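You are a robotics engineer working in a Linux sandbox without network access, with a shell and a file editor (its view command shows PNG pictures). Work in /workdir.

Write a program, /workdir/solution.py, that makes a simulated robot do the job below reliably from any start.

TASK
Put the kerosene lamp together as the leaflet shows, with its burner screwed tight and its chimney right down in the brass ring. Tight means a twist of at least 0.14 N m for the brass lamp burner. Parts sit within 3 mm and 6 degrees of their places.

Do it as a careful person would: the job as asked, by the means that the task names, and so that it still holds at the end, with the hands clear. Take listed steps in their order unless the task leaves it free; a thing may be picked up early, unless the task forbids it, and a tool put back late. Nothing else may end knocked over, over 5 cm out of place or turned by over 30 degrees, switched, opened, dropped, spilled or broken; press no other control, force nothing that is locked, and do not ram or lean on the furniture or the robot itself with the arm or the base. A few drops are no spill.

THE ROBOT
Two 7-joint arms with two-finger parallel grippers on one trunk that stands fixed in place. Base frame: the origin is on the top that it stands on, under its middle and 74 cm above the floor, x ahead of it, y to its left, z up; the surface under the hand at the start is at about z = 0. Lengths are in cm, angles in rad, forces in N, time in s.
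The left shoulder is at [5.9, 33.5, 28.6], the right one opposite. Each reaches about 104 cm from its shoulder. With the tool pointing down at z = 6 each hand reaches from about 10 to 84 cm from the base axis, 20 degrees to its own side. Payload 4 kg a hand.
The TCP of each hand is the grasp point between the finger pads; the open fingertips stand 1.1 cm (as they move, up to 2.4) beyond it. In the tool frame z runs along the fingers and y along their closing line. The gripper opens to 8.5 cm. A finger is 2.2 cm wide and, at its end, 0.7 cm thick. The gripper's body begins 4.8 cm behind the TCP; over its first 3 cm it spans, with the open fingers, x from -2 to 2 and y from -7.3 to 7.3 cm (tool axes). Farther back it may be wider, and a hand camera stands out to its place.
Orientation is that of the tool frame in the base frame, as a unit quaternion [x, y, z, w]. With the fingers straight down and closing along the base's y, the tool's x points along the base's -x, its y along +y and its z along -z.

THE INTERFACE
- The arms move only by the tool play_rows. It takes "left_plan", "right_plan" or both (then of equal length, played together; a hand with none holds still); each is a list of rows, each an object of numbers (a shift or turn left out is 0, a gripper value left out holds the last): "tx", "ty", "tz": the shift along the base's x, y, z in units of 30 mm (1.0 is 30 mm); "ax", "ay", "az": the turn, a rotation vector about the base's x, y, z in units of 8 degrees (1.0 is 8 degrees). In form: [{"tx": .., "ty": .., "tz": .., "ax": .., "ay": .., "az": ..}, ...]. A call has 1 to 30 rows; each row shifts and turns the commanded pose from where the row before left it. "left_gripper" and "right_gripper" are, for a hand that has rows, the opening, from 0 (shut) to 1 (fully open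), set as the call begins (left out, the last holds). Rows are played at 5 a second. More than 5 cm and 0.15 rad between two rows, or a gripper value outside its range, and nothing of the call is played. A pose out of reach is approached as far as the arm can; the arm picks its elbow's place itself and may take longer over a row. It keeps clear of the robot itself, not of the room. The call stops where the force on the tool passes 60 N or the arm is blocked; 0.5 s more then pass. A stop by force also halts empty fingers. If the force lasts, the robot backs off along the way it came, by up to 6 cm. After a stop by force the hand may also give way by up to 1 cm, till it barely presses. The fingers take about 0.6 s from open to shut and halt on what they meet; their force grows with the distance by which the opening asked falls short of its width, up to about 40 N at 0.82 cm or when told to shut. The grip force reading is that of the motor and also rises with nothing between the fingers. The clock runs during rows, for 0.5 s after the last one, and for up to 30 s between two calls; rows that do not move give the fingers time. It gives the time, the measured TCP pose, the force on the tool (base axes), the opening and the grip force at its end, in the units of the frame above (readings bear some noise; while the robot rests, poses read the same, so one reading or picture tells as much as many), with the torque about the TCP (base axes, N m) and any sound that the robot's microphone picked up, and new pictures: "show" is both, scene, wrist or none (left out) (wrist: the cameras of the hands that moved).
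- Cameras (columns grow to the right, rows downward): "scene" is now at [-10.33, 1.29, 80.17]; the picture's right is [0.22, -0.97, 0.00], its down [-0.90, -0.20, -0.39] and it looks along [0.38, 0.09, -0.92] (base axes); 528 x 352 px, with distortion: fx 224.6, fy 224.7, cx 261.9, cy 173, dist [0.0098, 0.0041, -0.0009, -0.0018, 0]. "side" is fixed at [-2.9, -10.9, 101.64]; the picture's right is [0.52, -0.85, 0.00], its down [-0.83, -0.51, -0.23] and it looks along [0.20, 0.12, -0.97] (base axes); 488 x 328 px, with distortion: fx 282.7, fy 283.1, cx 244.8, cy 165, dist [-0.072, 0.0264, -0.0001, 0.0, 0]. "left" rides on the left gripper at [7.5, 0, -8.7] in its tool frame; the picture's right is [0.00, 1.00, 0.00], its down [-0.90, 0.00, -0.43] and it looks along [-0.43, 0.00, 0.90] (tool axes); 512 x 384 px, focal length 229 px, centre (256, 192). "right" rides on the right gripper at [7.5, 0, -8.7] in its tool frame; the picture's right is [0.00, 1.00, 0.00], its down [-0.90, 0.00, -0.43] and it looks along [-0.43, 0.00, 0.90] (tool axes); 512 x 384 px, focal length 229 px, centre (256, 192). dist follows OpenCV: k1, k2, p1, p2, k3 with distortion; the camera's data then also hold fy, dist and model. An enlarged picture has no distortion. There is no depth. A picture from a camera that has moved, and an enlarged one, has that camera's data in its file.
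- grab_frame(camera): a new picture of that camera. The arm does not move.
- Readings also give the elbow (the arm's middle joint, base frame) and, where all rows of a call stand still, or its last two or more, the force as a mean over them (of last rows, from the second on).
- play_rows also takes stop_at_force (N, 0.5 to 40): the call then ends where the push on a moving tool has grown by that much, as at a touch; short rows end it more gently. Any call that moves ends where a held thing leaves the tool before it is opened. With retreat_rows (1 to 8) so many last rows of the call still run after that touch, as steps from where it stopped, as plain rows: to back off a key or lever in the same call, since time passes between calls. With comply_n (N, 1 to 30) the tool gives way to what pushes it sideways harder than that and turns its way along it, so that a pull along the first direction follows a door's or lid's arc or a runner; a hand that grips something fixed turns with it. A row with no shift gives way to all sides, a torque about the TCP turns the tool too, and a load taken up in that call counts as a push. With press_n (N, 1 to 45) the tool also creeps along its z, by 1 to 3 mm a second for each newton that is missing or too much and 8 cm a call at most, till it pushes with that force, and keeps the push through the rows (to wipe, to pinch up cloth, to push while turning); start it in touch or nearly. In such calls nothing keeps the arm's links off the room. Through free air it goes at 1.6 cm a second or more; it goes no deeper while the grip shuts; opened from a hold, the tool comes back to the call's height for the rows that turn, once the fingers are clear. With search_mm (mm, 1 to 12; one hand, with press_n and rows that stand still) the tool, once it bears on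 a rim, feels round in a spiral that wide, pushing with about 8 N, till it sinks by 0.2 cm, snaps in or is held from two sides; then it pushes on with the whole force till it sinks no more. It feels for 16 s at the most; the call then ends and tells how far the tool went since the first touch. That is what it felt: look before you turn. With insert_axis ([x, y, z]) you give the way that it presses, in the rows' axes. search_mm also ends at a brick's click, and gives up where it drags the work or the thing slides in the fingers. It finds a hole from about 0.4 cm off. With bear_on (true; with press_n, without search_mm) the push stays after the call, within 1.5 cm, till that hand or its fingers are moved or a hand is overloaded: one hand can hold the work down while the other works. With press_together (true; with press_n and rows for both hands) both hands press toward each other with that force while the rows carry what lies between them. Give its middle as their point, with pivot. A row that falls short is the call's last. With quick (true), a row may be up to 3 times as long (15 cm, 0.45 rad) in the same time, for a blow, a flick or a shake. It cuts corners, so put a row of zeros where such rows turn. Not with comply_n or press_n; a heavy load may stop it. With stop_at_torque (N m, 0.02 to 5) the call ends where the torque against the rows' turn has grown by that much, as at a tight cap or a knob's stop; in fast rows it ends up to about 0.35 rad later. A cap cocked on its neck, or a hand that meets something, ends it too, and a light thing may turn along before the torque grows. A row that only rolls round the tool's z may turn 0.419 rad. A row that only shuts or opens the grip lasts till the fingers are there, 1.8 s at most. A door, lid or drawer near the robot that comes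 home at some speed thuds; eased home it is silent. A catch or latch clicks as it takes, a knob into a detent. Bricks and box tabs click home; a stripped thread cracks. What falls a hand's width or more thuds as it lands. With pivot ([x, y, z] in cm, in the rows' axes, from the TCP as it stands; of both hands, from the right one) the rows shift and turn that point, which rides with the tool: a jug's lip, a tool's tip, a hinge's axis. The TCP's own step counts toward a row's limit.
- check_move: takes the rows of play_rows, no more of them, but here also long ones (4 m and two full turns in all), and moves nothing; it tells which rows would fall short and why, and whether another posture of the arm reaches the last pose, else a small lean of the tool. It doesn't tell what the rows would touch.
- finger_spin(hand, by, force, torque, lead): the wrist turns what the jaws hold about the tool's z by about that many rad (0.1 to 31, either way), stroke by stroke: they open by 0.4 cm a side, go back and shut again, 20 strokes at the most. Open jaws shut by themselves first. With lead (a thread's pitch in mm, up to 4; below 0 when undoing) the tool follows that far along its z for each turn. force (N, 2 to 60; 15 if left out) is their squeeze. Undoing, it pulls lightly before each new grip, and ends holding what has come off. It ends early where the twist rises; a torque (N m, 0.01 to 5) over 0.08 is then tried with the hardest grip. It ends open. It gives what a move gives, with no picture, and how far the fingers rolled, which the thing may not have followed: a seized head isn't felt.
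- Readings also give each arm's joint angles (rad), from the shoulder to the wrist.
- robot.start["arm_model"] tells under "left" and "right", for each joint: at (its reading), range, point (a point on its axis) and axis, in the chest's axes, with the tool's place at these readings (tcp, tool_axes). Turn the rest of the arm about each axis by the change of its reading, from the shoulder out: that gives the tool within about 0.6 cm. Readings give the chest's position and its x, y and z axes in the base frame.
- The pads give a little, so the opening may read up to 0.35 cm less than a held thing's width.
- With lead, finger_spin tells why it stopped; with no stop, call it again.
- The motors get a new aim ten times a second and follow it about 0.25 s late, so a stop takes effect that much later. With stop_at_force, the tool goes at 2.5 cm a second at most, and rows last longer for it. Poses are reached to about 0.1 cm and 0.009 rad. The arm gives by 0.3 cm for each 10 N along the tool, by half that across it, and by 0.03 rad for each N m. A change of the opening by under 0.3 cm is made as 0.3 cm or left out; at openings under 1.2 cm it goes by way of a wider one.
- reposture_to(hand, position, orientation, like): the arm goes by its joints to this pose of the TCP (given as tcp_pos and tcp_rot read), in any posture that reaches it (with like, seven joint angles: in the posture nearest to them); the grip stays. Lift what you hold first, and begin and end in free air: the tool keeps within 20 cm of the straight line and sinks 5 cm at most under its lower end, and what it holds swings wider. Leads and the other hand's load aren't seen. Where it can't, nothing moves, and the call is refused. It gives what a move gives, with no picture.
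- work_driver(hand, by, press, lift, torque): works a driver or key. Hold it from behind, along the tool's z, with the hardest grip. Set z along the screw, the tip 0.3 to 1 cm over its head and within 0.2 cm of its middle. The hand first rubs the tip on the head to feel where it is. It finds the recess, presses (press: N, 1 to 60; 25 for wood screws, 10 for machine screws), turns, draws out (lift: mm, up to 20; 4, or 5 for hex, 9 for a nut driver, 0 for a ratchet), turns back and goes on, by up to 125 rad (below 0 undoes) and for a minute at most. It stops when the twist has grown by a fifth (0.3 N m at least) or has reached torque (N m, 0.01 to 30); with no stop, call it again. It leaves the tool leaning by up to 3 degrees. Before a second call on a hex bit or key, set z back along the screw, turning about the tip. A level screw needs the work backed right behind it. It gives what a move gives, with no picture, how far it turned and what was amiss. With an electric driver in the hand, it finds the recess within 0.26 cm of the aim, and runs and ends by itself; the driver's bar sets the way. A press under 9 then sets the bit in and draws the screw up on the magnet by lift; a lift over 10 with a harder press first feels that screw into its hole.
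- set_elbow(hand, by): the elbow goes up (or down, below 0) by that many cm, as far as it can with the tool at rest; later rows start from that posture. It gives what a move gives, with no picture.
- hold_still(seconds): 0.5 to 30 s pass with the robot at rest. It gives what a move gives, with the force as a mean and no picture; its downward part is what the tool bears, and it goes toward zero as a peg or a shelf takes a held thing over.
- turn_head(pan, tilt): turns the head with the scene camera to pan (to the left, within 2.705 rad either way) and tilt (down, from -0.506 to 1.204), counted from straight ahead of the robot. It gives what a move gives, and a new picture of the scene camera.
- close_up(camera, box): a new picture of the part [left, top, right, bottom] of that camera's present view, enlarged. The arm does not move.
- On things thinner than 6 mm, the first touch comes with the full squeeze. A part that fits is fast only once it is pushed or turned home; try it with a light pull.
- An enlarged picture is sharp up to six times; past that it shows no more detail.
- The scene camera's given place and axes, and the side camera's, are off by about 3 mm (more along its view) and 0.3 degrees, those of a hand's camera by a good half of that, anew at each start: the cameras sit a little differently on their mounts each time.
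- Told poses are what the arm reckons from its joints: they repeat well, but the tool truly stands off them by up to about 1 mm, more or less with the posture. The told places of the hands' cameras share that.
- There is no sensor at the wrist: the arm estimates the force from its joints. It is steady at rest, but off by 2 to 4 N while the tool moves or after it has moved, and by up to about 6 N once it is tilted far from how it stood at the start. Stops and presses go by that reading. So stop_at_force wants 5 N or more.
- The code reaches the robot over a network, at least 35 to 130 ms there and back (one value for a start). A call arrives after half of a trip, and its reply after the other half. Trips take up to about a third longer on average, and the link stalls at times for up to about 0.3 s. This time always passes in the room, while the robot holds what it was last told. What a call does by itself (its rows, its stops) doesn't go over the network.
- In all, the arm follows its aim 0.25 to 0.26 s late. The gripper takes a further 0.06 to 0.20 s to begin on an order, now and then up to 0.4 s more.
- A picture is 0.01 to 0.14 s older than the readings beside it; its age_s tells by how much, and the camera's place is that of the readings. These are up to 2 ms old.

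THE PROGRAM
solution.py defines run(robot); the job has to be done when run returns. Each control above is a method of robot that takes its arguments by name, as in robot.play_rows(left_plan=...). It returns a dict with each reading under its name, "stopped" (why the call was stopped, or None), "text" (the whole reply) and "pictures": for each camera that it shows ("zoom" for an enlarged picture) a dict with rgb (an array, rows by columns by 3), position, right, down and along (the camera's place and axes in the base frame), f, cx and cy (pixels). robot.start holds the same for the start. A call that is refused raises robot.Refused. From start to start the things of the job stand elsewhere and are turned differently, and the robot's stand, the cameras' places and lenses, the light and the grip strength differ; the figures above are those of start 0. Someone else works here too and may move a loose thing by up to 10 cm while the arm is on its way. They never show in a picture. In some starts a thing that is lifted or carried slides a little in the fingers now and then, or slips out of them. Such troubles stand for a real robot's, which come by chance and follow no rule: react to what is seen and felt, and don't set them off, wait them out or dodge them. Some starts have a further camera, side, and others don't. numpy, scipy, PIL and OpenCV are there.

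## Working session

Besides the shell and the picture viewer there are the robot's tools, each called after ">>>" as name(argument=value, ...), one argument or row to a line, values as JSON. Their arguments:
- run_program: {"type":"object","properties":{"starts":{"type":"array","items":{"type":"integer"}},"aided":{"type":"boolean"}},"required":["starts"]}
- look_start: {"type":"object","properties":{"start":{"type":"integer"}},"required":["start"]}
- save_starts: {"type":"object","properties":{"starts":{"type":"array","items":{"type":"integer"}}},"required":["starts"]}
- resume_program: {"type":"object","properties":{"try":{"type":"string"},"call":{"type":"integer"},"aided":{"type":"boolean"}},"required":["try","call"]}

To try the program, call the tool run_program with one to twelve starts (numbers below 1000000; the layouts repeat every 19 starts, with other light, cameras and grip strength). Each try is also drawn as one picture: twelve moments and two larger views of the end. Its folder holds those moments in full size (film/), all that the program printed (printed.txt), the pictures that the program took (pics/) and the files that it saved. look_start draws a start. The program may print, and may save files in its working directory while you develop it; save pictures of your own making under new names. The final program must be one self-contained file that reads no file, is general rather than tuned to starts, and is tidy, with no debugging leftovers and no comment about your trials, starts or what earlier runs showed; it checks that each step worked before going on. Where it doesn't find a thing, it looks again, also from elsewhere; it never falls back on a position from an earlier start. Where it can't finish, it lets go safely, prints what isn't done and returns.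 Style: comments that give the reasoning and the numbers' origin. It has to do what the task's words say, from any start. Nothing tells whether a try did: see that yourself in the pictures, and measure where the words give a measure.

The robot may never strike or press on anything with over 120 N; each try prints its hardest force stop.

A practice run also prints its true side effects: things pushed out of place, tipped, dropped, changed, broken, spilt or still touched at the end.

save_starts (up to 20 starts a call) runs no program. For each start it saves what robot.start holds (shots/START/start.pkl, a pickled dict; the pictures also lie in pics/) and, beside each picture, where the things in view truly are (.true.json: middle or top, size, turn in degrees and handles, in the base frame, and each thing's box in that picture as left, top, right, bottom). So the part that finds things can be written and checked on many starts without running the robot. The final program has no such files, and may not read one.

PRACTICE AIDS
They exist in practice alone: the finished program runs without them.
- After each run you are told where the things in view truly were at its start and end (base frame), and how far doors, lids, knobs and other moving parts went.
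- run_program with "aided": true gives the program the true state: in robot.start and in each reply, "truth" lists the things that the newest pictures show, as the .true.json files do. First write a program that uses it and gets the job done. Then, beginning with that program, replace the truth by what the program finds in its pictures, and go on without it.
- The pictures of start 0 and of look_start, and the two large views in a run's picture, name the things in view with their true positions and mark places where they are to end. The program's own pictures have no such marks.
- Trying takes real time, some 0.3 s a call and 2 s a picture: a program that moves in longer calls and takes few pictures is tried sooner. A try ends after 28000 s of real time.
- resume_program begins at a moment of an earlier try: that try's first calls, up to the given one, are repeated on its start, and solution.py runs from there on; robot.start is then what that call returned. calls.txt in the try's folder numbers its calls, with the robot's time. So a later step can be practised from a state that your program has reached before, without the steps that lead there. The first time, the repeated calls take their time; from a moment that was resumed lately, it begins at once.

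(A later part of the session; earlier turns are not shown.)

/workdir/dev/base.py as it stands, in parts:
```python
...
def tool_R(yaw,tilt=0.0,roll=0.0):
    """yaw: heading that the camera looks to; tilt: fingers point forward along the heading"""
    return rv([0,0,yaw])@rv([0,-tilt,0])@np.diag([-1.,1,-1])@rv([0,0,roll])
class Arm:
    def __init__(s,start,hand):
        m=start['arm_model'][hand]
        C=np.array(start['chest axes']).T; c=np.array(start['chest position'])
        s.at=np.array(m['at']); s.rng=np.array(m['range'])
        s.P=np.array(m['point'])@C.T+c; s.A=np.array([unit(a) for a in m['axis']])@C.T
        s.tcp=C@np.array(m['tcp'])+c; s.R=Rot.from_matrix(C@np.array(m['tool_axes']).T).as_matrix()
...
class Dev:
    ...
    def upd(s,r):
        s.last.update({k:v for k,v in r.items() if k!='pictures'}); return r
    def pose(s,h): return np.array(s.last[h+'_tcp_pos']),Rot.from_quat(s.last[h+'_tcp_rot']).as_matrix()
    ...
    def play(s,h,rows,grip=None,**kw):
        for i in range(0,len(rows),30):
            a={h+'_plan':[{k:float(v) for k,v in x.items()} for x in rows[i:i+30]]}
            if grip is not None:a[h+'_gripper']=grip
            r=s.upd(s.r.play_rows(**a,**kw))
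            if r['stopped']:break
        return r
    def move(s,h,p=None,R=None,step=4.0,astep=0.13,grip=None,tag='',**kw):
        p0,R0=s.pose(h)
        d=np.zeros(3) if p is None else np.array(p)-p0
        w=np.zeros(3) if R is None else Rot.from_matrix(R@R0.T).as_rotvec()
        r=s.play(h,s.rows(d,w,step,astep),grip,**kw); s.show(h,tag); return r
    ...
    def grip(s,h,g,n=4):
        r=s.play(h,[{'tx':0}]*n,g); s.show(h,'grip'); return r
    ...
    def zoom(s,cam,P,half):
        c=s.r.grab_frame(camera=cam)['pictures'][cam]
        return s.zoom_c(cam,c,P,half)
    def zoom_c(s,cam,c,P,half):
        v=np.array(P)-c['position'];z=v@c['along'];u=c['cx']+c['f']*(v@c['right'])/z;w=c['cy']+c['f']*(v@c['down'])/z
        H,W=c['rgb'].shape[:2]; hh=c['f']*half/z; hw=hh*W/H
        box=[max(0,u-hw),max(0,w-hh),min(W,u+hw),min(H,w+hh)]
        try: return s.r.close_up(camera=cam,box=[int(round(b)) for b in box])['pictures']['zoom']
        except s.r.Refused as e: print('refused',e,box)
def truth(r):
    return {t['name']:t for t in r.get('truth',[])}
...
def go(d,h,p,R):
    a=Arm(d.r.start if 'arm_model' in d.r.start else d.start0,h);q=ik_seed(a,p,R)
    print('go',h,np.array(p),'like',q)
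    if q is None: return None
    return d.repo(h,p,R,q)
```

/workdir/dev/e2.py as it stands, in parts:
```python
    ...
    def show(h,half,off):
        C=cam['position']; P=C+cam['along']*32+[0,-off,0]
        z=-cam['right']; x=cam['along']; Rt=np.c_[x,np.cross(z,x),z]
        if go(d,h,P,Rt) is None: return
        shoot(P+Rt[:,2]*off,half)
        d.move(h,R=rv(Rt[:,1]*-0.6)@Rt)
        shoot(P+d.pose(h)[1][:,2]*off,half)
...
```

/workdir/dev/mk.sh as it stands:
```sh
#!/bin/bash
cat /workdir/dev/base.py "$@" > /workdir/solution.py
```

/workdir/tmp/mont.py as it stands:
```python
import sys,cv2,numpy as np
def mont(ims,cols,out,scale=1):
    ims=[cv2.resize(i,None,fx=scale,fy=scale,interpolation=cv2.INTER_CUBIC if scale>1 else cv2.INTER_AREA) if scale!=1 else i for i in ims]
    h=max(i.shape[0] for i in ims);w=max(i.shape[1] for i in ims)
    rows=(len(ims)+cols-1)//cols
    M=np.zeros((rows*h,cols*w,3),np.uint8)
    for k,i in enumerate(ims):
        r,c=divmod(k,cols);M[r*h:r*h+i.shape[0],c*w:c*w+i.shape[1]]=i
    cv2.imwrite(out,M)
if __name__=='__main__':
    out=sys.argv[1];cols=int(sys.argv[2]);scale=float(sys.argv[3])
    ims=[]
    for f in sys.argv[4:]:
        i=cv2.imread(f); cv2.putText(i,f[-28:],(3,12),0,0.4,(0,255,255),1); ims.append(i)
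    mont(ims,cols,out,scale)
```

View /workdir/tmp/a.png

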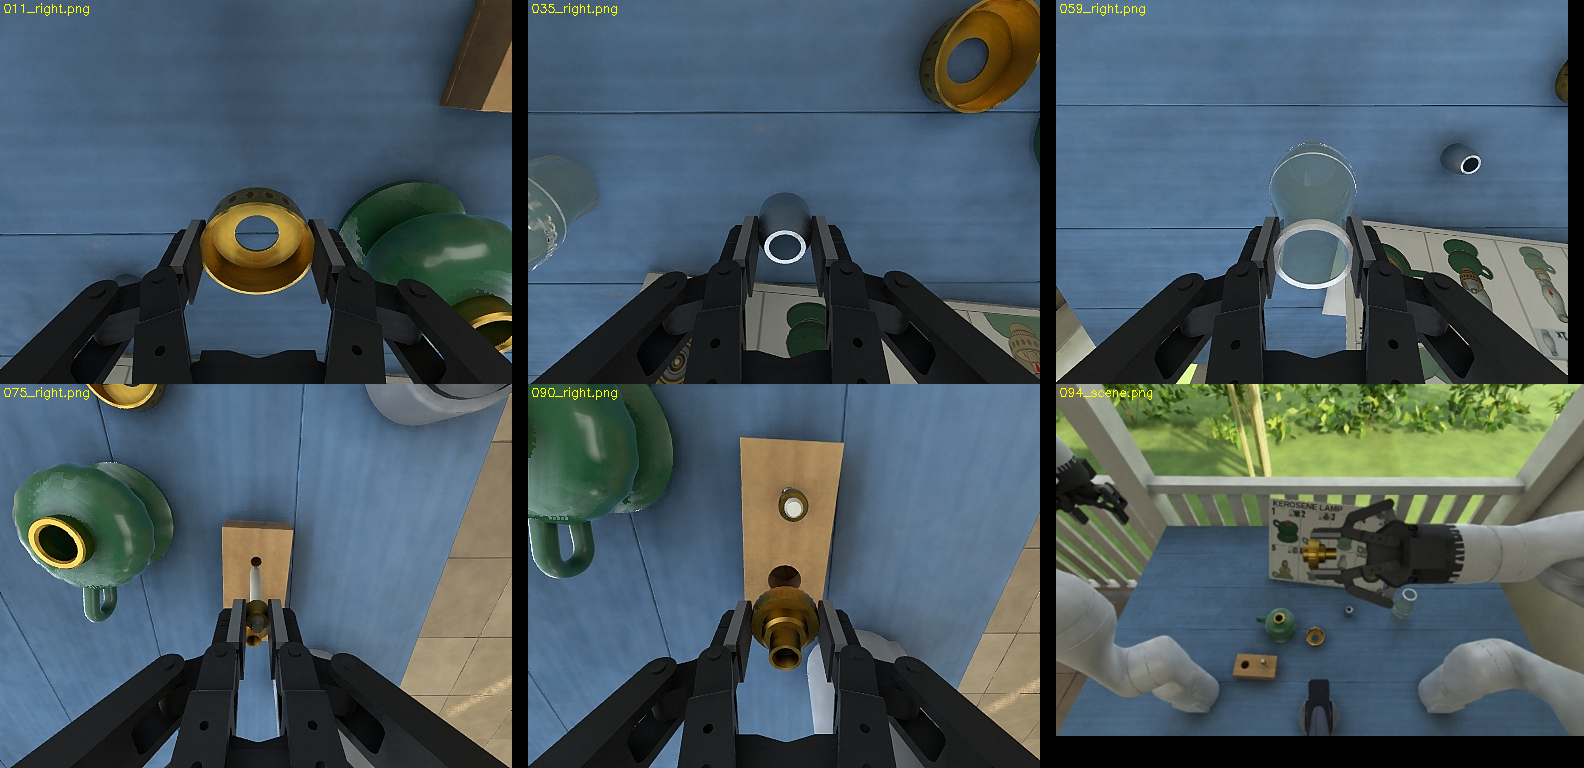

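```bash
cd /workdir; cat > dev/e3.py <<'E'
def brief(r): print('   >>',' | '.join(l for l in r['text'].split('\n') if not any(k in l for k in('_tcp','_force:','_torque:','_gap','angles','_elbow','chest','head pan','clock'))))
def run(robot):
    d=Dev(robot); T=truth(robot.start)
    b=T['green lamp base']; a=np.radians(b['yaw']); L=np.array(b['centre'][:2])+1.7*np.array([np.cos(a),np.sin(a)])
    go(d,'left',[35,35,35],tool_R(-2.03,1.1)); d.move('left',[33,28,13],tool_R(-2.03,1.1))
    def side(z,half): 
        r=robot.grab_frame(camera='left'); d.zoom_c('left',r['pictures']['left'],[L[0],L[1],z],half)
        print('   truth',[(t['name'][-6:],t['centre'],t['yaw'],t['tilt']) for t in r.get('truth',[]) if t['name'] not in('leaflet',)])
    side(4.5,5.5); side(8,2.5)
    h='right'; R=tool_R(1.57)
    c=np.array(T['brass lamp burner']['centre'])
    go(d,h,[L[0],L[1],30],R); d.move(h,[L[0],L[1],15],R); d.zoom(h,[L[0],L[1],8.2],2.2)
    d.move(h,[c[0],c[1],16],R,grip=0.7); d.move(h,[c[0],c[1],5.5],R,step=1.5); d.grip(h,0)
    d.move(h,[c[0],c[1],15],R,step=2);d.move(h,[L[0],L[1],15],R);d.move(h,[L[0],L[1],12],R,step=1);d.move(h,[L[0],L[1],12],R,step=1)
    side(9,3)
    brief(d.move(h,[L[0],L[1],10.2],R,step=0.15,stop_at_force=6))
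    side(9,3)
    r=d.play(h,[{'tx':0}]*10,press_n=10,search_mm=4); d.show(h); brief(r)
    side(9,3)
    r=d.upd(robot.finger_spin(hand=h,by=3,force=15,torque=0.2,lead=2)); d.show(h); brief(r)
    side(9,3)
    r=d.upd(robot.finger_spin(hand=h,by=15,force=15,torque=0.2,lead=2)); d.show(h); brief(r)
    side(9,3)
E
dev/mk.sh dev/e3.py
```

```text
(no output)
```

>>> run_program(
  starts=[18],
  aided=true,
)

```text
start 18: the program ran to its end; ended at 136 s after 30 calls; force stops 0; side effects: none; picture: runs/005_start18/film.png
truly, at the start (base frame, cm): green lamp base middle [25.5, 14.0, 4.1], turned -99.0 degrees; lamp wick middle [12.7, 15.5, 4.4], turned -93.0 degrees; brass chimney ring middle [21.9, 1.2, 1.0], turned -2.0 degrees; steel flame dome middle [30.8, -10.2, 1.6], turned -153.0 degrees; glass lamp chimney middle [30.4, -27.3, 7.0], turned 155.0 degrees; brass lamp burner middle [13.0, 21.5, 4.4], turned -93.0 degrees; leaflet middle [51.4, -3.4, 13.3], turned -98.0 degrees
truly, at the end (base frame, cm): green lamp base middle [26.0, 13.8, 4.1], turned -128.0 degrees; lamp wick middle [12.7, 15.5, 4.4], turned -93.0 degrees; brass chimney ring middle [21.9, 1.2, 1.0], turned -2.0 degrees; steel flame dome middle [30.8, -10.2, 1.6], turned -153.0 degrees; glass lamp chimney middle [30.4, -27.3, 7.0], turned 155.0 degrees; brass lamp burner middle [24.9, 12.5, 9.7], turned 42.0 degrees; wooden parts holder middle [12.9, 18.5, 1.5], turned -93.0 degrees; leaflet middle [51.4, -3.4, 13.3], turned -98.0 degrees
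  >> right joints allow a turn about the tool's z of: [1.047, -6.283] | stopped in row 8 (right hand): the force on the tool changed by as much as was asked; the commanded pose now lies on the row's line, as far along as the tool got
   truth [('p base', [25.4, 14.0, 4.1], -99.0, 0), ('p wick', [12.7, 15.5, 4.4], -93.0, 0), ('y ring', [21.9, 1.2, 1.0], -2.0, 0), ('e dome', [30.8, -10.2, 1.6], -153.0, 0), ('himney', [30.4, -27.3, 7.0], 155.0, 0), ('burner', [25.2, 12.3, 10.2], -93.0, 0), ('holder', [12.9, 18.5, 1.5], -93.0, 0)]
 right t 50.5 p [24.85 12.28 10.6 ] z [ 0.004 -0.007 -1.   ] x [-0.003 -1.     0.007] F [-3.3, -5.5, 7.9] T [-0.04, -0.39, 0.0] gap 3.68 26.7 q [1.36, 0.656, 0.29, 1.642, -0.222, 0.88, -2.56] stop None
   >> left_mean force: [-0.29, 2.47, 2.44] | right_mean force: [-1.02, -0.68, 6.96] | right joints allow a turn about the tool's z of: [1.047, -6.283] | the right tool went since the first touch: [-0.34, 0.02, -0.75]
   truth [('p base', [25.2, 13.9, 4.1], -103.0, 0), ('p wick', [12.7, 15.5, 4.4], -93.0, 0), ('y ring', [21.9, 1.2, 1.0], -2.0, 0), ('e dome', [30.8, -10.2, 1.6], -153.0, 0), ('himney', [30.4, -27.3, 7.0], 155.0, 0), ('burner', [24.8, 12.2, 10.2], -104.0, 0), ('holder', [12.9, 18.5, 1.5], -93.0, 0)]
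 right t 75.0 p [25.11 12.48 10.58] z [-0.002 -0.006 -1.   ] x [ 0.137 -0.991  0.005] F [-0.6, 0.5, -0.1] T [-0.1, -0.22, -0.13] gap 5.48 0.2 q [1.384, 0.668, 0.34, 1.632, -0.267, 0.895, -2.375] stop None
   >> left_mean force: [-0.39, 2.45, 2.41] | right_mean force: [-1.0, 0.4, -0.3] | fingers rolled: 3.002 | strokes: 3
   truth [('p base', [25.7, 14.1, 4.1], -118.0, 0), ('p wick', [12.7, 15.5, 4.4], -93.0, 0), ('y ring', [21.9, 1.2, 1.0], -2.0, 0), ('e dome', [30.8, -10.2, 1.6], -153.0, 0), ('himney', [30.4, -27.3, 7.0], 155.0, 0), ('burner', [25.0, 12.6, 10.1], 84.0, 0), ('holder', [12.9, 18.5, 1.5], -93.0, 0)]
 right t 135.4 p [24.94 12.45 10.23] z [-0.007  0.008 -1.   ] x [-0.541 -0.841 -0.003] F [-0.7, 0.7, 0.0] T [-0.21, -0.22, -0.21] gap 5.48 0.0 q [1.524, 0.702, 0.569, 1.658, -0.466, 0.916, -2.916] stop None
   >> left_mean force: [-0.43, 2.63, 2.42] | right_mean force: [-0.66, 0.7, 0.02] | fingers rolled: 13.265 | strokes: 5
   truth [('p base', [26.0, 13.8, 4.1], -128.0, 0), ('p wick', [12.7, 15.5, 4.4], -93.0, 0), ('y ring', [21.9, 1.2, 1.0], -2.0, 0), ('e dome', [30.8, -10.2, 1.6], -153.0, 0), ('himney', [30.4, -27.3, 7.0], 155.0, 0), ('burner', [24.9, 12.5, 9.7], 42.0, 0), ('holder', [12.9, 18.5, 1.5], -93.0, 0)]
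```

```bash
cd /workdir/runs/005_start18/pics; grep -v truth ../printed.txt | cut -c1-140 | tail -16 | head -10; Z=($(ls *zoom*.png)); python3 /workdir/tmp/mont.py /workdir/tmp/a.png 3 1 ${Z[@]:0:9}; cat ../calls.txt | tail -14
```

```text
 right t 21.0 p [25.27 12.37 15.04] z [ 0.  0. -1.] x [-0.006 -1.    -0.   ] F [-0.2, -0.5, -0.4] T [0.11, 0.0, -0.05] gap 8.52 0.1 q [1.178
 right t 22.4 p [12.95 21.51 15.93] z [ 0.001 -0.004 -1.   ] x [ 0.001 -1.     0.004] F [0.4, -0.5, 1.0] T [0.02, -0.08, 0.05] gap 6.0 0.0 q
 right t 24.5 p [12.99 21.47  5.55] z [ 0.001  0.007 -1.   ] x [-0.006 -1.    -0.007] F [-0.7, -1.3, 0.9] T [0.08, -0.02, 0.05] gap 6.04 0.2
grip right t 26.2 p [13.   21.47  5.56] z [ 0.001  0.007 -1.   ] x [-0.006 -1.    -0.007] F [-1.0, -1.4, 1.1] T [0.19, -0.08, 0.1] gap 3.8 2
 right t 27.8 p [13.02 21.53 15.08] z [ 0.  0. -1.] x [ 0. -1. -0.] F [-0.6, 0.2, -1.8] T [-0.16, -0.17, -0.18] gap 3.8 27.0 q [1.597, 0.709
 right t 29.1 p [25.28 12.26 14.99] z [-0.003  0.003 -1.   ] x [-0.    -1.    -0.003] F [-1.1, 0.6, -0.5] T [-0.13, -0.08, 0.02] gap 3.8 26.
 right t 30.2 p [25.17 12.43 11.89] z [ 0. -0. -1.] x [ 0. -1.  0.] F [-1.3, -0.2, -0.3] T [0.07, -0.41, 0.13] gap 3.8 26.4 q [1.347, 0.637,
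 right t 31.0 p [25.23 12.29 12.05] z [ 0. -0. -1.] x [ 0. -1.  0.] F [-0.9, -0.1, -0.5] T [-0.13, -0.13, -0.02] gap 3.8 26.9 q [1.346, 0.63
 right t 33.3 p [25.2  12.25 11.34] z [ 0.    -0.003 -1.   ] x [ 0.    -1.     0.003] F [-1.6, 0.0, 0.9] T [-0.1, -0.22, -0.02] gap 3.8 27.5
   >> right joints allow a turn about the tool's z of: [1.047, -6.283] | stopped in row 8 (right hand): the force on the tool changed by as 
17 31.0 s grab_frame
18 31.1 s close_up
19 33.3 s play_rows
20 33.4 s grab_frame
21 33.4 s close_up
22 50.5 s play_rows
23 50.6 s grab_frame
24 50.6 s close_up
25 75.0 s finger_spin
26 75.1 s grab_frame
27 75.1 s close_up
28 135.4 s finger_spin
29 135.4 s grab_frame
30 135.5 s close_up
```

View /workdir/tmp/a.png

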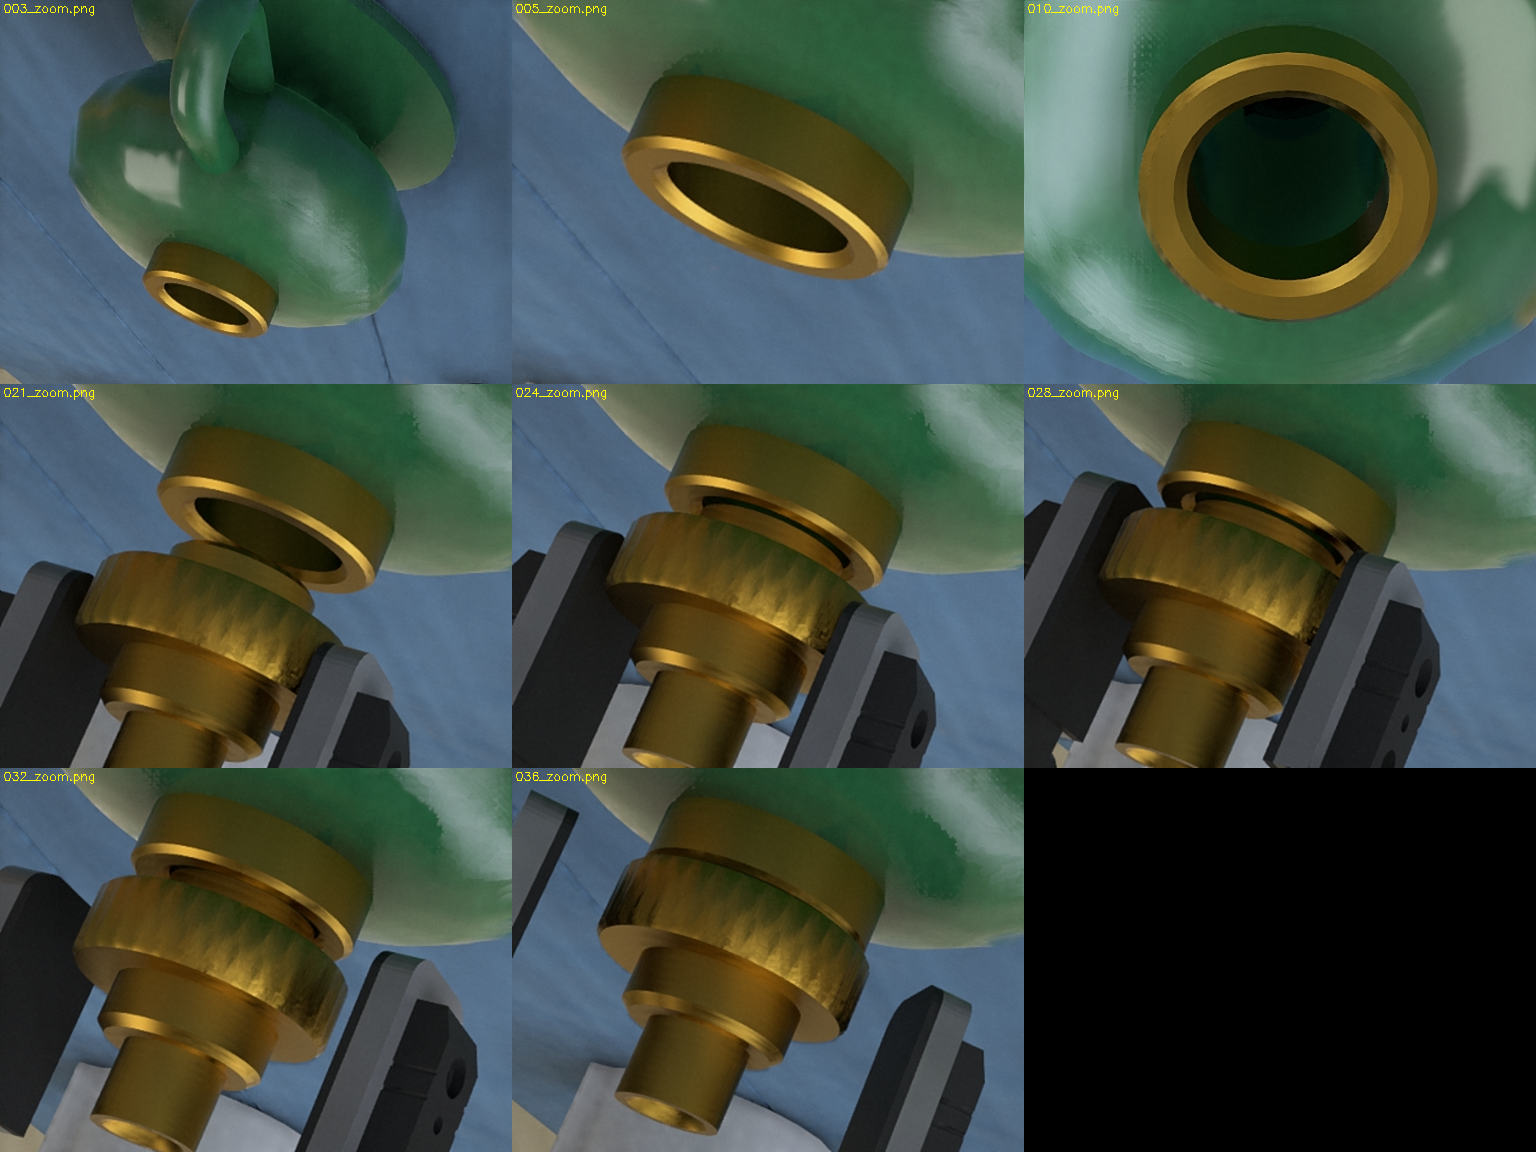

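```bash
cd /workdir; cat > dev/e4.py <<'E'
def brief(r): print('   >>',' | '.join(l for l in r['text'].split('\n') if not any(k in l for k in('_tcp','_force:','_torque:','_gap','angles','_elbow','chest','head pan','clock','left_mean','joints allow'))))
def tr(robot,names=('base','burner'),cam='left'):
    r=robot.grab_frame(camera=cam)
    print('   truth',[(t['name'][-6:],t['centre'],t['yaw'],t['tilt']) for t in r.get('truth',[]) if any(n in t['name'] for n in names)])
def run(robot):
    d=Dev(robot); h='right'
    r=d.upd(robot.hold_still(seconds=2)); print(r['text']); print(list(r))
    p,R=d.pose(h)
    d.move(h,[24.93,12.47,10.6],tool_R(2.6))
    d.grip(h,0); tr(robot)
    for n in (10,20):
        r=d.play(h,[{'tx':0}]*10,press_n=n); d.show(h); brief(r); tr(robot)
    for k in range(8):
        r=d.play(h,[{'az':-0.5}]*10,press_n=20,stop_at_torque=0.2); d.show(h); brief(r); tr(robot)
        if r['stopped']: break
    for k in range(3):
        r=d.upd(robot.hold_still(seconds=2)); print(r['right_torque']);brief(r)
E
dev/mk.sh dev/e4.py
```

```text
(no output)
```

>>> resume_program(
  try="005_start18",
  call=28,
  aided=true,
)

```text
start 18: the program ran to its end; ended at 168 s after 27 calls; force stops 0; side effects: ol burner is still touched; picture: runs/006_start18/film.png
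truly, at the start (base frame, cm): green lamp base middle [25.5, 14.0, 4.1], turned -99.0 degrees; lamp wick middle [12.7, 15.5, 4.4], turned -93.0 degrees; brass chimney ring middle [21.9, 1.2, 1.0], turned -2.0 degrees; steel flame dome middle [30.8, -10.2, 1.6], turned -153.0 degrees; glass lamp chimney middle [30.4, -27.3, 7.0], turned 155.0 degrees; brass lamp burner middle [13.0, 21.5, 4.4], turned -93.0 degrees; leaflet middle [51.4, -3.4, 13.3], turned -98.0 degrees
truly, at the end (base frame, cm): green lamp base middle [26.0, 13.8, 4.1], turned -128.0 degrees; lamp wick middle [12.7, 15.5, 4.4], turned -93.0 degrees; brass chimney ring middle [21.9, 1.2, 1.0], turned -2.0 degrees; steel flame dome middle [30.8, -10.2, 1.6], turned -153.0 degrees; glass lamp chimney middle [30.4, -27.3, 7.0], turned 155.0 degrees; brass lamp burner middle [24.9, 12.5, 9.6], turned -78.0 degrees; wooden parts holder middle [12.9, 18.5, 1.5], turned -93.0 degrees; leaflet middle [51.4, -3.4, 13.3], turned -98.0 degrees
], -128.0, 0), ('burner', [24.9, 12.5, 9.6], -75.0, 0)]
 right t 156.6 p [24.98 12.52 10.18] z [-0.002  0.001 -1.   ] x [-0.892 -0.453  0.001] F [-1.3, -4.0, 20.3] T [-0.31, 0.0, -0.04] gap 3.64 26.1 q [1.826, 0.953, 1.203, 1.663, -0.948, 1.22, -3.067] stop None
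   >> right hand out of reach, approached as far as the arm can: row 1 (row 1: the arm would meet the robot's body; short by 0.0 cm and 0.035 rad)
   truth [('p base', [26.0, 13.8, 4.1], -128.0, 0), ('burner', [24.9, 12.5, 9.6], -78.0, 0)]
 right t 157.4 p [24.98 12.52 10.18] z [-0.002  0.001 -1.   ] x [-0.892 -0.453  0.001] F [-1.1, -3.8, 20.0] T [-0.32, -0.01, -0.03] gap 3.64 26.7 q [1.826, 0.953, 1.203, 1.663, -0.948, 1.218, -3.067] stop None
   >> right hand out of reach, approached as far as the arm can: row 1 (row 1: the arm would meet the robot's body; short by 0.0 cm and 0.07 rad)
   truth [('p base', [26.0, 13.8, 4.1], -128.0, 0), ('burner', [24.9, 12.5, 9.6], -78.0, 0)]
 right t 158.2 p [24.98 12.52 10.18] z [-0.002  0.001 -1.   ] x [-0.892 -0.453  0.001] F [-1.3, -3.8, 20.1] T [-0.31, -0.03, -0.03] gap 3.64 27.0 q [1.826, 0.953, 1.203, 1.665, -0.948, 1.218, -3.067] stop None
   >> right hand out of reach, approached as far as the arm can: row 1 (row 1: the arm would meet the robot's body; short by 0.0 cm and 0.07 rad)
   truth [('p base', [26.0, 13.8, 4.1], -128.0, 0), ('burner', [24.9, 12.5, 9.6], -78.0, 0)]
 right t 159.0 p [24.98 12.52 10.17] z [-0.002  0.001 -1.   ] x [-0.892 -0.453  0.001] F [-1.3, -3.9, 20.0] T [-0.31, -0.02, -0.02] gap 3.64 27.0 q [1.826, 0.953, 1.203, 1.665, -0.948, 1.218, -3.067] stop None
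   >> right hand out of reach, approached as far as the arm can: row 1 (row 1: the arm would meet the robot's body; short by 0.0 cm and 0.07 rad)
   truth [('p base', [26.0, 13.8, 4.1], -128.0, 0), ('burner', [24.9, 12.5, 9.6], -78.0, 0)]
 right t 159.8 p [24.98 12.52 10.17] z [-0.001  0.004 -1.   ] x [-0.892 -0.453 -0.001] F [-1.2, -4.0, 20.0] T [-0.3, -0.04, -0.03] gap 3.64 26.7 q [1.826, 0.953, 1.203, 1.665, -0.948, 1.218, -3.067] stop None
   >> right hand out of reach, approached as far as the arm can: row 1 (row 1: the arm would meet the robot's body; short by 0.0 cm and 0.07 rad)
   truth [('p base', [26.0, 13.8, 4.1], -128.0, 0), ('burner', [24.9, 12.5, 9.6], -78.0, 0)]
[-0.31, -0.05, -0.03]
   >> right_mean force: [-1.17, -3.9, 20.01]
[-0.33, -0.03, -0.05]
   >> right_mean force: [-1.17, -3.84, 20.0]
[-0.33, -0.03, -0.06]
   >> right_mean force: [-1.17, -3.77, 20.01]
```

```bash
cd /workdir; cut -c1-230 runs/006_start18/printed.txt | grep -v "^left" | head -32
```

```text
clock: 137.9
right_tcp_pos: [24.94, 12.45, 10.24]
right_tcp_rot: [-0.479, 0.878, 0.005, -0.001]
right_force: [-0.6, 0.7, 0.2]
right_mean force: [-0.6, 0.66, 0.05]
right_torque: [-0.2, -0.21, -0.21]
right_finger_gap: 5.48
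right_grasp_force: 0.0
right_joint angles: [1.524, 0.702, 0.569, 1.658, -0.466, 0.916, -2.916]
right_elbow: [7.91, -5.7, 60.49]
chest position: [0.01, 0.0, 28.59]
chest axes: [[1.0, 0.0, 0.0], [0.0, 1.0, 0.0], [0.0, 0.0, 1.0]]
head pan, tilt: [-0.133, 1.101]
['stopped', 'text', 'clock', 'left_tcp_pos', 'left_tcp_rot', 'left_force', 'left_mean force', 'left_torque', 'left_finger_gap', 'left_grasp_force', 'left_joint angles', 'left_elbow', 'right_tcp_pos', 'right_tcp_rot', 'right_force'
 right t 141.1 p [24.96 12.53 10.65] z [-0.001 -0.002 -1.   ] x [ 0.858 -0.513  0.001] F [-0.7, 0.0, -1.5] T [-0.22, 0.06, 0.08] gap 5.48 0.0 q [1.269, 0.651, 0.148, 1.632, -0.119, 0.869, -1.611] stop None
grip right t 142.8 p [24.94 12.49 10.68] z [ 0. -0. -1.] x [ 0.858 -0.513  0.   ] F [-0.4, -0.3, 1.4] T [-0.11, 0.06, -0.09] gap 3.68 26.4 q [1.269, 0.649, 0.15, 1.635, -0.119, 0.866, -1.613] stop None
   truth [('p base', [26.0, 13.8, 4.1], -128.0, 0), ('burner', [24.9, 12.5, 9.7], 42.0, 0)]
 right t 145.4 p [24.94 12.49 10.67] z [ 0.001  0.002 -1.   ] x [ 0.858 -0.514 -0.001] F [-1.8, -3.7, 10.9] T [-0.16, 0.07, -0.12] gap 3.68 27.4 q [1.269, 0.648, 0.15, 1.637, -0.119, 0.864, -1.613] stop None
   >> right_mean force: [-1.55, -3.22, 9.57]
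   truth [('p base', [26.0, 13.8, 4.1], -128.0, 0), ('burner', [24.9, 12.5, 9.7], 42.0, 0)]
 right t 148.0 p [24.96 12.48 10.37] z [ 0. -0. -1.] x [ 0.858 -0.514  0.   ] F [-2.6, -6.8, 21.1] T [-0.32, 0.05, 0.14] gap 3.64 27.0 q [1.267, 0.653, 0.148, 1.639, -0.12, 0.857, -1.611] stop None
   >> right_mean force: [-2.41, -5.91, 18.51]
   truth [('p base', [26.0, 13.8, 4.1], -128.0, 0), ('burner', [24.9, 12.5, 9.7], 44.0, 0)]
 right t 150.6 p [24.96 12.51 10.33] z [ 0.001  0.004 -1.   ] x [ 0.332 -0.943 -0.004] F [-3.4, -5.9, 22.0] T [-0.31, 0.0, 0.08] gap 3.64 27.1 q [1.389, 0.665, 0.34, 1.649, -0.274, 0.871, -2.171] stop None
   >> 
   truth [('p base', [26.0, 13.8, 4.1], -128.0, 0), ('burner', [24.9, 12.5, 9.6], 4.0, 0)]
 right t 153.2 p [24.97 12.51 10.26] z [-0.002  0.003 -1.   ] x [-0.348 -0.938 -0.002] F [-2.9, -5.6, 20.6] T [-0.17, 0.07, 0.09] gap 3.64 27.1 q [1.501, 0.695, 0.527, 1.651, -0.426, 0.911, -2.735] stop None
   >> 
   truth [('p base', [26.0, 13.8, 4.1], -128.0, 0), ('burner', [24.9, 12.5, 9.6], -35.0, 0)]
 right t 155.8 p [24.98 12.52 10.19] z [-0.005  0.005 -1.   ] x [-0.87  -0.493  0.002] F [-1.0, -3.3, 19.5] T [-0.14, -0.09, 0.19] gap 3.64 27.1 q [1.78, 0.883, 1.08, 1.663, -0.859, 1.138, -3.086] stop None
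   >> 
   truth [('p base', [26.0, 13.8, 4.1], -128.0, 0), ('burner', [24.9, 12.5, 9.6], -75.0, 0)]
```

```bash
cd /workdir; tail -2 runs/006_start18/calls.txt; cat >> dev/base.py <<'E'
def brief(r):
    t=' | '.join(l for l in r['text'].split('\n') if not any(k in l for k in('_tcp','_force:','_torque:','_gap','angles','_elbow','chest','head pan','clock','_mean','joints allow')))
    if t: print('   >>',t)
def tr(robot,names=('base','burner'),cam='left'):
    r=robot.grab_frame(camera=cam)
    print('   truth',[(t['name'][-6:],t['centre'],t['yaw'],t['tilt']) for t in r.get('truth',[]) if any(n in t['name'] for n in names)])
def short(d,h,tag=''):
    L=d.last;p,R=d.pose(h)
    print(tag,'t',L['clock'],p,'yaw %.1f'%np.degrees(np.arctan2(-R[1,0],-R[0,0])),'F',L[h+'_force'],'T',L[h+'_torque'],'gap',L[h+'_finger_gap'],'q7',L[h+'_joint angles'][6],'stop',L['stopped'])
E
cat > dev/e4.py <<'E'
def run(robot):
    d=Dev(robot); h='right'
    d.play(h,[{'az':1}]*28)
    d.move(h,[24.93,12.47,10.6]); d.move(h,[24.93,12.47,10.6])
    d.grip(h,0); tr(robot)
    r=d.play(h,[{'tx':0}]*10,press_n=15); short(d,h); brief(r)
    r=d.play(h,[{'az':-0.5}]*30,press_n=15,stop_at_torque=0.2); short(d,h); brief(r); tr(robot)
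    for k in range(14):
        r=d.play(h,[{'az':-0.5}]*3,press_n=15,stop_at_torque=0.2); short(d,h); brief(r); tr(robot)
E
dev/mk.sh dev/e4.py
```

```text
54 165.0 s hold_still
55 167.5 s hold_still
```

>>> resume_program(
  try="005_start18",
  call=28,
  aided=true,
)

```text
start 18: the program ran to its end; ended at 171 s after 36 calls; force stops 0; side effects: ol font is still touched; ol burner is still touched; picture: runs/007_start18/film.png
truly, at the start (base frame, cm): green lamp base middle [25.5, 14.0, 4.1], turned -99.0 degrees; lamp wick middle [12.7, 15.5, 4.4], turned -93.0 degrees; brass chimney ring middle [21.9, 1.2, 1.0], turned -2.0 degrees; steel flame dome middle [30.8, -10.2, 1.6], turned -153.0 degrees; glass lamp chimney middle [30.4, -27.3, 7.0], turned 155.0 degrees; brass lamp burner middle [13.0, 21.5, 4.4], turned -93.0 degrees; leaflet middle [51.4, -3.4, 13.3], turned -98.0 degrees
truly, at the end (base frame, cm): green lamp base middle [27.3, 14.1, 4.1], turned -171.0 degrees; lamp wick middle [12.7, 15.5, 4.4], turned -93.0 degrees; brass chimney ring middle [21.9, 1.2, 1.0], turned -2.0 degrees; steel flame dome middle [30.8, -10.2, 1.6], turned -153.0 degrees; glass lamp chimney middle [30.4, -27.3, 7.0], turned 155.0 degrees; brass lamp burner middle [25.6, 13.8, 9.6], turned -165.0 degrees; wooden parts holder middle [12.9, 18.5, 1.5], turned -93.0 degrees; leaflet middle [51.4, -3.4, 13.3], turned -98.0 degrees
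[-0.09, -0.2, 0.11] gap 3.68 q7 -2.592 stop stopped in row 3 (right hand): the torque grew by the amount asked; the commanded pose is now the measured one
   >> stopped in row 3 (right hand): the torque grew by the amount asked; the commanded pose is now the measured one
   truth [('p base', [26.7, 14.0, 4.1], -151.0, 0), ('burner', [25.2, 13.2, 9.6], -146.0, 0)]
 t 167.1 [25.36 13.33  9.45] yaw 73.1 F [-0.7, -0.9, 0.9] T [-0.11, -0.16, 0.02] gap 3.68 q7 -2.662 stop stopped in row 3 (right hand): the torque grew by the amount asked; the commanded pose is now the measured one
   >> stopped in row 3 (right hand): the torque grew by the amount asked; the commanded pose is now the measured one
   truth [('p base', [26.9, 14.0, 4.1], -156.0, 0), ('burner', [25.3, 13.3, 9.6], -150.0, 0)]
 t 168.2 [25.38 13.49  9.45] yaw 68.1 F [-1.3, -1.1, 1.2] T [0.03, -0.14, -0.06] gap 3.68 q7 -2.738 stop stopped in row 3 (right hand): the torque grew by the amount asked; the commanded pose is now the measured one
   >> stopped in row 3 (right hand): the torque grew by the amount asked; the commanded pose is now the measured one
   truth [('p base', [26.9, 14.1, 4.1], -161.0, 0), ('burner', [25.3, 13.5, 9.6], -155.0, 0)]
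 t 169.5 [25.61 13.64  9.47] yaw 61.3 F [-0.6, 0.1, 0.2] T [0.0, -0.12, -0.04] gap 3.68 q7 -2.833 stop stopped in row 3 (right hand): the torque grew by the amount asked; the commanded pose is now the measured one
   >> stopped in row 3 (right hand): the torque grew by the amount asked; the commanded pose is now the measured one
   truth [('p base', [27.2, 14.0, 4.1], -168.0, 0), ('burner', [25.6, 13.7, 9.6], -162.0, 0)]
 t 170.4 [25.65 13.75  9.45] yaw 59.5 F [-1.0, 0.5, -0.4] T [-0.31, -0.12, -0.21] gap 3.64 q7 -2.862 stop stopped in row 2 (right hand): the torque grew by the amount asked; the commanded pose is now the measured one
   >> stopped in row 2 (right hand): the torque grew by the amount asked; the commanded pose is now the measured one
   truth [('p base', [27.3, 14.1, 4.1], -170.0, 0), ('burner', [25.6, 13.8, 9.6], -164.0, 0)]
 t 171.4 [25.62 13.8   9.45] yaw 58.6 F [-2.3, 1.2, -1.1] T [-0.22, -0.25, -0.09] gap 3.64 q7 -2.88 stop stopped in row 2 (right hand): the torque grew by the amount asked; the commanded pose is now the measured one
   >> stopped in row 2 (right hand): the torque grew by the amount asked; the commanded pose is now the measured one
   truth [('p base', [27.3, 14.1, 4.1], -171.0, 0), ('burner', [25.6, 13.8, 9.6], -165.0, 0)]
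```

```bash
cd /workdir; cut -c1-200 runs/007_start18/printed.txt | head -36
```

```text
 right t 142.4 p [24.95 12.48 10.6 ] z [ 0.011  0.004 -1.   ] x [-0.198  0.98   0.002] F [-0.2, -0.5, -0.9] T [0.03, -0.03, -0.06] gap 5.48 0.0 q [0.89, 0.703, -0.466, 1.628, 0.394, 0.897, 0.262] stop
 right t 143.2 p [24.94 12.47 10.57] z [ 0.011  0.004 -1.   ] x [-0.198  0.98   0.002] F [-0.2, -0.5, -0.9] T [0.02, -0.03, -0.05] gap 5.48 0.0 q [0.89, 0.703, -0.466, 1.628, 0.394, 0.897, 0.262] stop
grip right t 144.9 p [24.93 12.47 10.57] z [ 0.011  0.004 -1.   ] x [-0.198  0.98   0.002] F [-0.6, -0.5, -0.7] T [0.02, -0.07, -0.01] gap 3.8 26.4 q [0.89, 0.703, -0.468, 1.628, 0.394, 0.897, 0.262] 
   truth [('p base', [26.0, 13.8, 4.1], -128.0, 0), ('burner', [24.9, 12.5, 9.7], 42.0, 0)]
 t 147.5 [24.92 12.52 10.32] yaw -78.6 F [-2.1, -4.1, 13.8] T [-0.25, -0.07, 0.03] gap 3.8 q7 0.258 stop None
 t 154.5 [25.06 12.47  9.94] yaw 161.5 F [-1.4, -5.0, 14.7] T [-0.32, -0.03, -0.04] gap 3.76 q7 -1.421 stop None
   truth [('p base', [26.0, 13.8, 4.1], -128.0, 0), ('burner', [24.9, 12.5, 9.6], -76.0, 0)]
 t 155.7 [25.05 12.45  9.91] yaw 149.4 F [-0.3, -3.8, 14.3] T [-0.32, -0.05, 0.03] gap 3.76 q7 -1.592 stop None
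   truth [('p base', [26.0, 13.8, 4.1], -128.0, 0), ('burner', [24.9, 12.5, 9.6], -88.0, 0)]
 t 156.9 [25.02 12.41  9.87] yaw 137.5 F [-1.3, -3.7, 14.8] T [-0.42, -0.12, 0.0] gap 3.76 q7 -1.756 stop None
   truth [('p base', [26.0, 13.8, 4.1], -128.0, 0), ('burner', [24.9, 12.5, 9.6], -99.0, 0)]
 t 158.5 [24.99 12.43  9.74] yaw 125.4 F [-0.8, 0.7, 1.6] T [-0.21, -0.11, 0.17] gap 3.76 q7 -1.925 stop stopped in row 3 (right hand): the torque grew by the amount asked; the commanded pose is now t
   >> stopped in row 3 (right hand): the torque grew by the amount asked; the commanded pose is now the measured one
   truth [('p base', [26.0, 13.8, 4.1], -128.0, 0), ('burner', [24.9, 12.5, 9.6], -107.0, 0)]
 t 159.7 [24.98 12.51  9.57] yaw 114.1 F [-1.0, -2.1, 11.8] T [-0.38, -0.15, 0.08] gap 3.64 q7 -2.084 stop None
   truth [('p base', [26.0, 13.8, 4.1], -129.0, 0), ('burner', [24.9, 12.5, 9.6], -112.0, 0)]
 t 160.9 [25.   12.48  9.56] yaw 106.5 F [-0.7, 0.0, -0.2] T [-0.16, -0.18, -0.11] gap 3.64 q7 -2.19 stop stopped in row 3 (right hand): the torque grew by the amount asked; the commanded pose is now 
   >> stopped in row 3 (right hand): the torque grew by the amount asked; the commanded pose is now the measured one
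   truth [('p base', [26.0, 13.8, 4.1], -128.0, 0), ('burner', [25.0, 12.5, 9.6], -119.0, 0)]
 t 162.2 [24.96 12.63  9.52] yaw 99.1 F [0.1, -0.6, 0.2] T [-0.16, 0.08, -0.2] gap 3.64 q7 -2.299 stop stopped in row 3 (right hand): the torque grew by the amount asked; the commanded pose is now the
   >> stopped in row 3 (right hand): the torque grew by the amount asked; the commanded pose is now the measured one
   truth [('p base', [26.1, 13.9, 4.1], -131.0, 0), ('burner', [24.9, 12.6, 9.6], -125.0, 0)]
 t 163.2 [24.97 12.74  9.47] yaw 96.9 F [0.4, 0.7, 0.4] T [-0.13, 0.08, 0.03] gap 3.64 q7 -2.328 stop stopped in row 2 (right hand): the torque grew by the amount asked; the commanded pose is now the 
   >> stopped in row 2 (right hand): the torque grew by the amount asked; the commanded pose is now the measured one
   truth [('p base', [26.1, 14.0, 4.1], -133.0, 0), ('burner', [24.9, 12.7, 9.6], -127.0, 0)]
 t 164.5 [25.05 12.87  9.45] yaw 88.9 F [-1.2, -0.1, -0.7] T [-0.24, -0.04, 0.06] gap 3.64 q7 -2.438 stop stopped in row 3 (right hand): the torque grew by the amount asked; the commanded pose is now 
   >> stopped in row 3 (right hand): the torque grew by the amount asked; the commanded pose is now the measured one
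   truth [('p base', [26.3, 14.0, 4.1], -140.0, 0), ('burner', [25.0, 12.9, 9.6], -135.0, 0)]
 t 166.0 [25.26 13.17  9.45] yaw 77.9 F [-2.2, -0.4, -0.2] T [-0.09, -0.2, 0.11] gap 3.68 q7 -2.592 stop stopped in row 3 (right hand): the torque grew by the amount asked; the commanded pose is now t
   >> stopped in row 3 (right hand): the torque grew by the amount asked; the commanded pose is now the measured one
   truth [('p base', [26.7, 14.0, 4.1], -151.0, 0), ('burner', [25.2, 13.2, 9.6], -146.0, 0)]
 t 167.1 [25.36 13.33  9.45] yaw 73.1 F [-0.7, -0.9, 0.9] T [-0.11, -0.16, 0.02] gap 3.68 q7 -2.662 stop stopped in row 3 (right hand): the torque grew by the amount asked; the commanded pose is now t
   >> stopped in row 3 (right hand): the torque grew by the amount asked; the commanded pose is now the measured one
   truth [('p base', [26.9, 14.0, 4.1], -156.0, 0), ('burner', [25.3, 13.3, 9.6], -150.0, 0)]
 t 168.2 [25.38 13.49  9.45] yaw 68.1 F [-1.3, -1.1, 1.2] T [0.03, -0.14, -0.06] gap 3.68 q7 -2.738 stop stopped in row 3 (right hand): the torque grew by the amount asked; the commanded pose is now t
   >> stopped in row 3 (right hand): the torque grew by the amount asked; the commanded pose is now the measured one
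```

```bash
cd /workdir; python3 - <<'E'
import pickle
s=pickle.load(open('shots/18/start.pkl','rb'))
open('dev/s0.py','w').write('S0='+repr({k:s[k] for k in('arm_model','chest axes','chest position')})+'\nDev.start0=S0\n')
E
cat > dev/e4.py <<'E'
def run(robot):
    d=Dev(robot); h='right'
    L=np.array([24.95,12.46]); a=np.radians(52); u=np.array([np.cos(a),np.sin(a),0])
    R=tool_R(a+np.pi,1.25,np.pi); P=np.array([L[0],L[1],4.9])+u*8.0
    d.move('left',[36,34,22])
    go(d,'left',P-R[:,2]*8+[0,0,10],R); d.move('left',P-R[:,2]*8,R,grip=0.5)
    d.zoom('left',[L[0],L[1],4]+u*4,6)
    brief(d.move('left',P,R,step=1,stop_at_force=8)); d.grip('left',0); tr(robot,cam='scene')
    robot.grab_frame(camera='left')
    def both():
        r=d.upd(robot.hold_still(seconds=1)); Fl=np.array(r['left_mean force']);Tl=np.array(r['left_torque']);pl=np.array(r['left_tcp_pos'])
        arm=(pl-[L[0],L[1],0])/100
        print('   left F',Fl,'T',Tl,'Mz %.3f'%(Tl[2]+arm[0]*Fl[1]-arm[1]*Fl[0]),'right F',r['right_mean force'],'T',r['right_torque'],'gap',r['right_finger_gap'],r['right_grasp_force'])
    both()
    d.move(h,[24.93,12.47,10.6]); d.move(h,[24.93,12.47,10.6])
    r=d.upd(robot.finger_spin(hand=h,by=8,force=15,torque=0.2,lead=2)); short(d,h); brief(r); tr(robot,cam='right'); both()
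    d.play(h,[{'az':1}]*12); d.move(h,[24.93,12.47,10.5]); d.grip(h,0); both()
    for k in range(14):
        r=d.play(h,[{'az':-0.25}]*2); short(d,h); brief(r); both(); tr(robot,cam='right')
E
dev/mk.sh dev/s0.py dev/e4.py
```

```text
(no output)
```

>>> resume_program(
  try="005_start18",
  call=28,
  aided=true,
)

```text
start 18: the program ran to its end; ended at 225 s after 61 calls; force stops 0; side effects: ol burner is still touched; ol font is still touched; picture: runs/008_start18/film.png
truly, at the start (base frame, cm): green lamp base middle [25.5, 14.0, 4.1], turned -99.0 degrees; lamp wick middle [12.7, 15.5, 4.4], turned -93.0 degrees; brass chimney ring middle [21.9, 1.2, 1.0], turned -2.0 degrees; steel flame dome middle [30.8, -10.2, 1.6], turned -153.0 degrees; glass lamp chimney middle [30.4, -27.3, 7.0], turned 155.0 degrees; brass lamp burner middle [13.0, 21.5, 4.4], turned -93.0 degrees; leaflet middle [51.4, -3.4, 13.3], turned -98.0 degrees
truly, at the end (base frame, cm): green lamp base middle [25.9, 13.9, 4.1], turned -130.0 degrees; lamp wick middle [12.7, 15.5, 4.4], turned -93.0 degrees; brass chimney ring middle [21.9, 1.2, 1.0], turned -2.0 degrees; steel flame dome middle [30.8, -10.2, 1.6], turned -153.0 degrees; glass lamp chimney middle [30.4, -27.3, 7.0], turned 155.0 degrees; brass lamp burner middle [24.8, 12.5, 9.6], turned -124.0 degrees; wooden parts holder middle [12.9, 18.5, 1.5], turned -93.0 degrees; leaflet middle [51.4, -3.4, 13.3], turned -98.0 degrees
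05 -0.17  0.48] Mz 0.519 right F [-2.16, 2.42, -0.68] T [0.01, -0.1, 0.28] gap 3.8 27.1
   truth [('p base', [25.9, 13.9, 4.1], -129.0, 0), ('burner', [24.8, 12.5, 9.6], -124.0, 0)]
 t 207.8 [24.92 12.54 10.51] yaw -156.2 F [-1.5, 3.1, -0.8] T [-0.3, -0.33, 0.3] gap 3.8 q7 -0.794 stop None
   left F [-0.54  0.67  3.31] T [ 0.01 -0.24  0.6 ] Mz 0.667 right F [-1.54, 3.05, -0.73] T [-0.3, -0.32, 0.3] gap 3.8 27.7
   truth [('p base', [25.9, 13.9, 4.1], -129.0, 0), ('burner', [24.8, 12.5, 9.6], -124.0, 0)]
 t 210.3 [24.96 12.55 10.52] yaw -160.2 F [-2.6, 3.6, -0.2] T [-0.37, -0.31, 0.25] gap 3.76 q7 -0.85 stop None
   left F [-0.94  0.78  3.34] T [-0.04 -0.17  0.61] Mz 0.708 right F [-2.63, 3.76, -0.16] T [-0.38, -0.31, 0.24] gap 3.76 26.6
   truth [('p base', [25.9, 13.9, 4.1], -129.0, 0), ('burner', [24.8, 12.5, 9.6], -124.0, 0)]
 t 212.9 [24.93 12.53 10.52] yaw -164.3 F [-2.6, 2.7, -0.7] T [-0.17, -0.17, 0.08] gap 3.72 q7 -0.909 stop None
   left F [-1.94  1.26  3.35] T [ 0.02 -0.19  0.65] Mz 0.834 right F [-2.68, 2.8, -0.66] T [-0.21, -0.19, 0.08] gap 3.72 25.8
   truth [('p base', [25.9, 13.9, 4.1], -129.0, 0), ('burner', [24.8, 12.5, 9.6], -124.0, 0)]
 t 215.4 [24.99 12.53 10.52] yaw -168.1 F [-2.0, 2.6, -0.8] T [-0.15, -0.37, 0.36] gap 3.68 q7 -0.963 stop None
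   left F [-1.03  0.28  3.54] T [-0.05 -0.23  0.51] Mz 0.588 right F [-2.08, 2.41, -0.89] T [-0.12, -0.38, 0.36] gap 3.68 27.5
   truth [('p base', [25.9, 13.8, 4.1], -129.0, 0), ('burner', [24.8, 12.5, 9.6], -124.0, 0)]
 t 217.9 [24.9  12.54 10.51] yaw -171.6 F [-3.1, 0.7, -1.0] T [-0.11, -0.25, 0.47] gap 3.72 q7 -1.016 stop None
   left F [-0.3   0.07  3.7 ] T [ 0.02 -0.14  0.48] Mz 0.502 right F [-3.57, 0.73, -0.9] T [-0.12, -0.25, 0.42] gap 3.72 27.2
   truth [('p base', [25.9, 13.9, 4.1], -130.0, 0), ('burner', [24.8, 12.5, 9.6], -124.0, 0)]
 t 220.5 [24.94 12.53 10.51] yaw -175.5 F [-1.0, 3.2, -0.5] T [-0.28, -0.22, 0.4] gap 3.76 q7 -1.07 stop None
   left F [-0.37  0.04  3.67] T [ 0.06 -0.09  0.45] Mz 0.475 right F [-1.01, 3.22, -0.66] T [-0.27, -0.22, 0.41] gap 3.76 27.1
   truth [('p base', [25.9, 13.9, 4.1], -130.0, 0), ('burner', [24.8, 12.5, 9.6], -124.0, 0)]
 t 223.0 [24.92 12.53 10.5 ] yaw -179.9 F [-2.3, 3.9, -0.5] T [-0.19, -0.23, 0.22] gap 3.8 q7 -1.134 stop None
   left F [-0.54  0.12  3.63] T [ 0.02 -0.16  0.47] Mz 0.510 right F [-2.24, 3.87, -0.49] T [-0.19, -0.24, 0.21] gap 3.8 27.0
   truth [('p base', [25.9, 13.9, 4.1], -130.0, 0), ('burner', [24.8, 12.5, 9.6], -124.0, 0)]
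```

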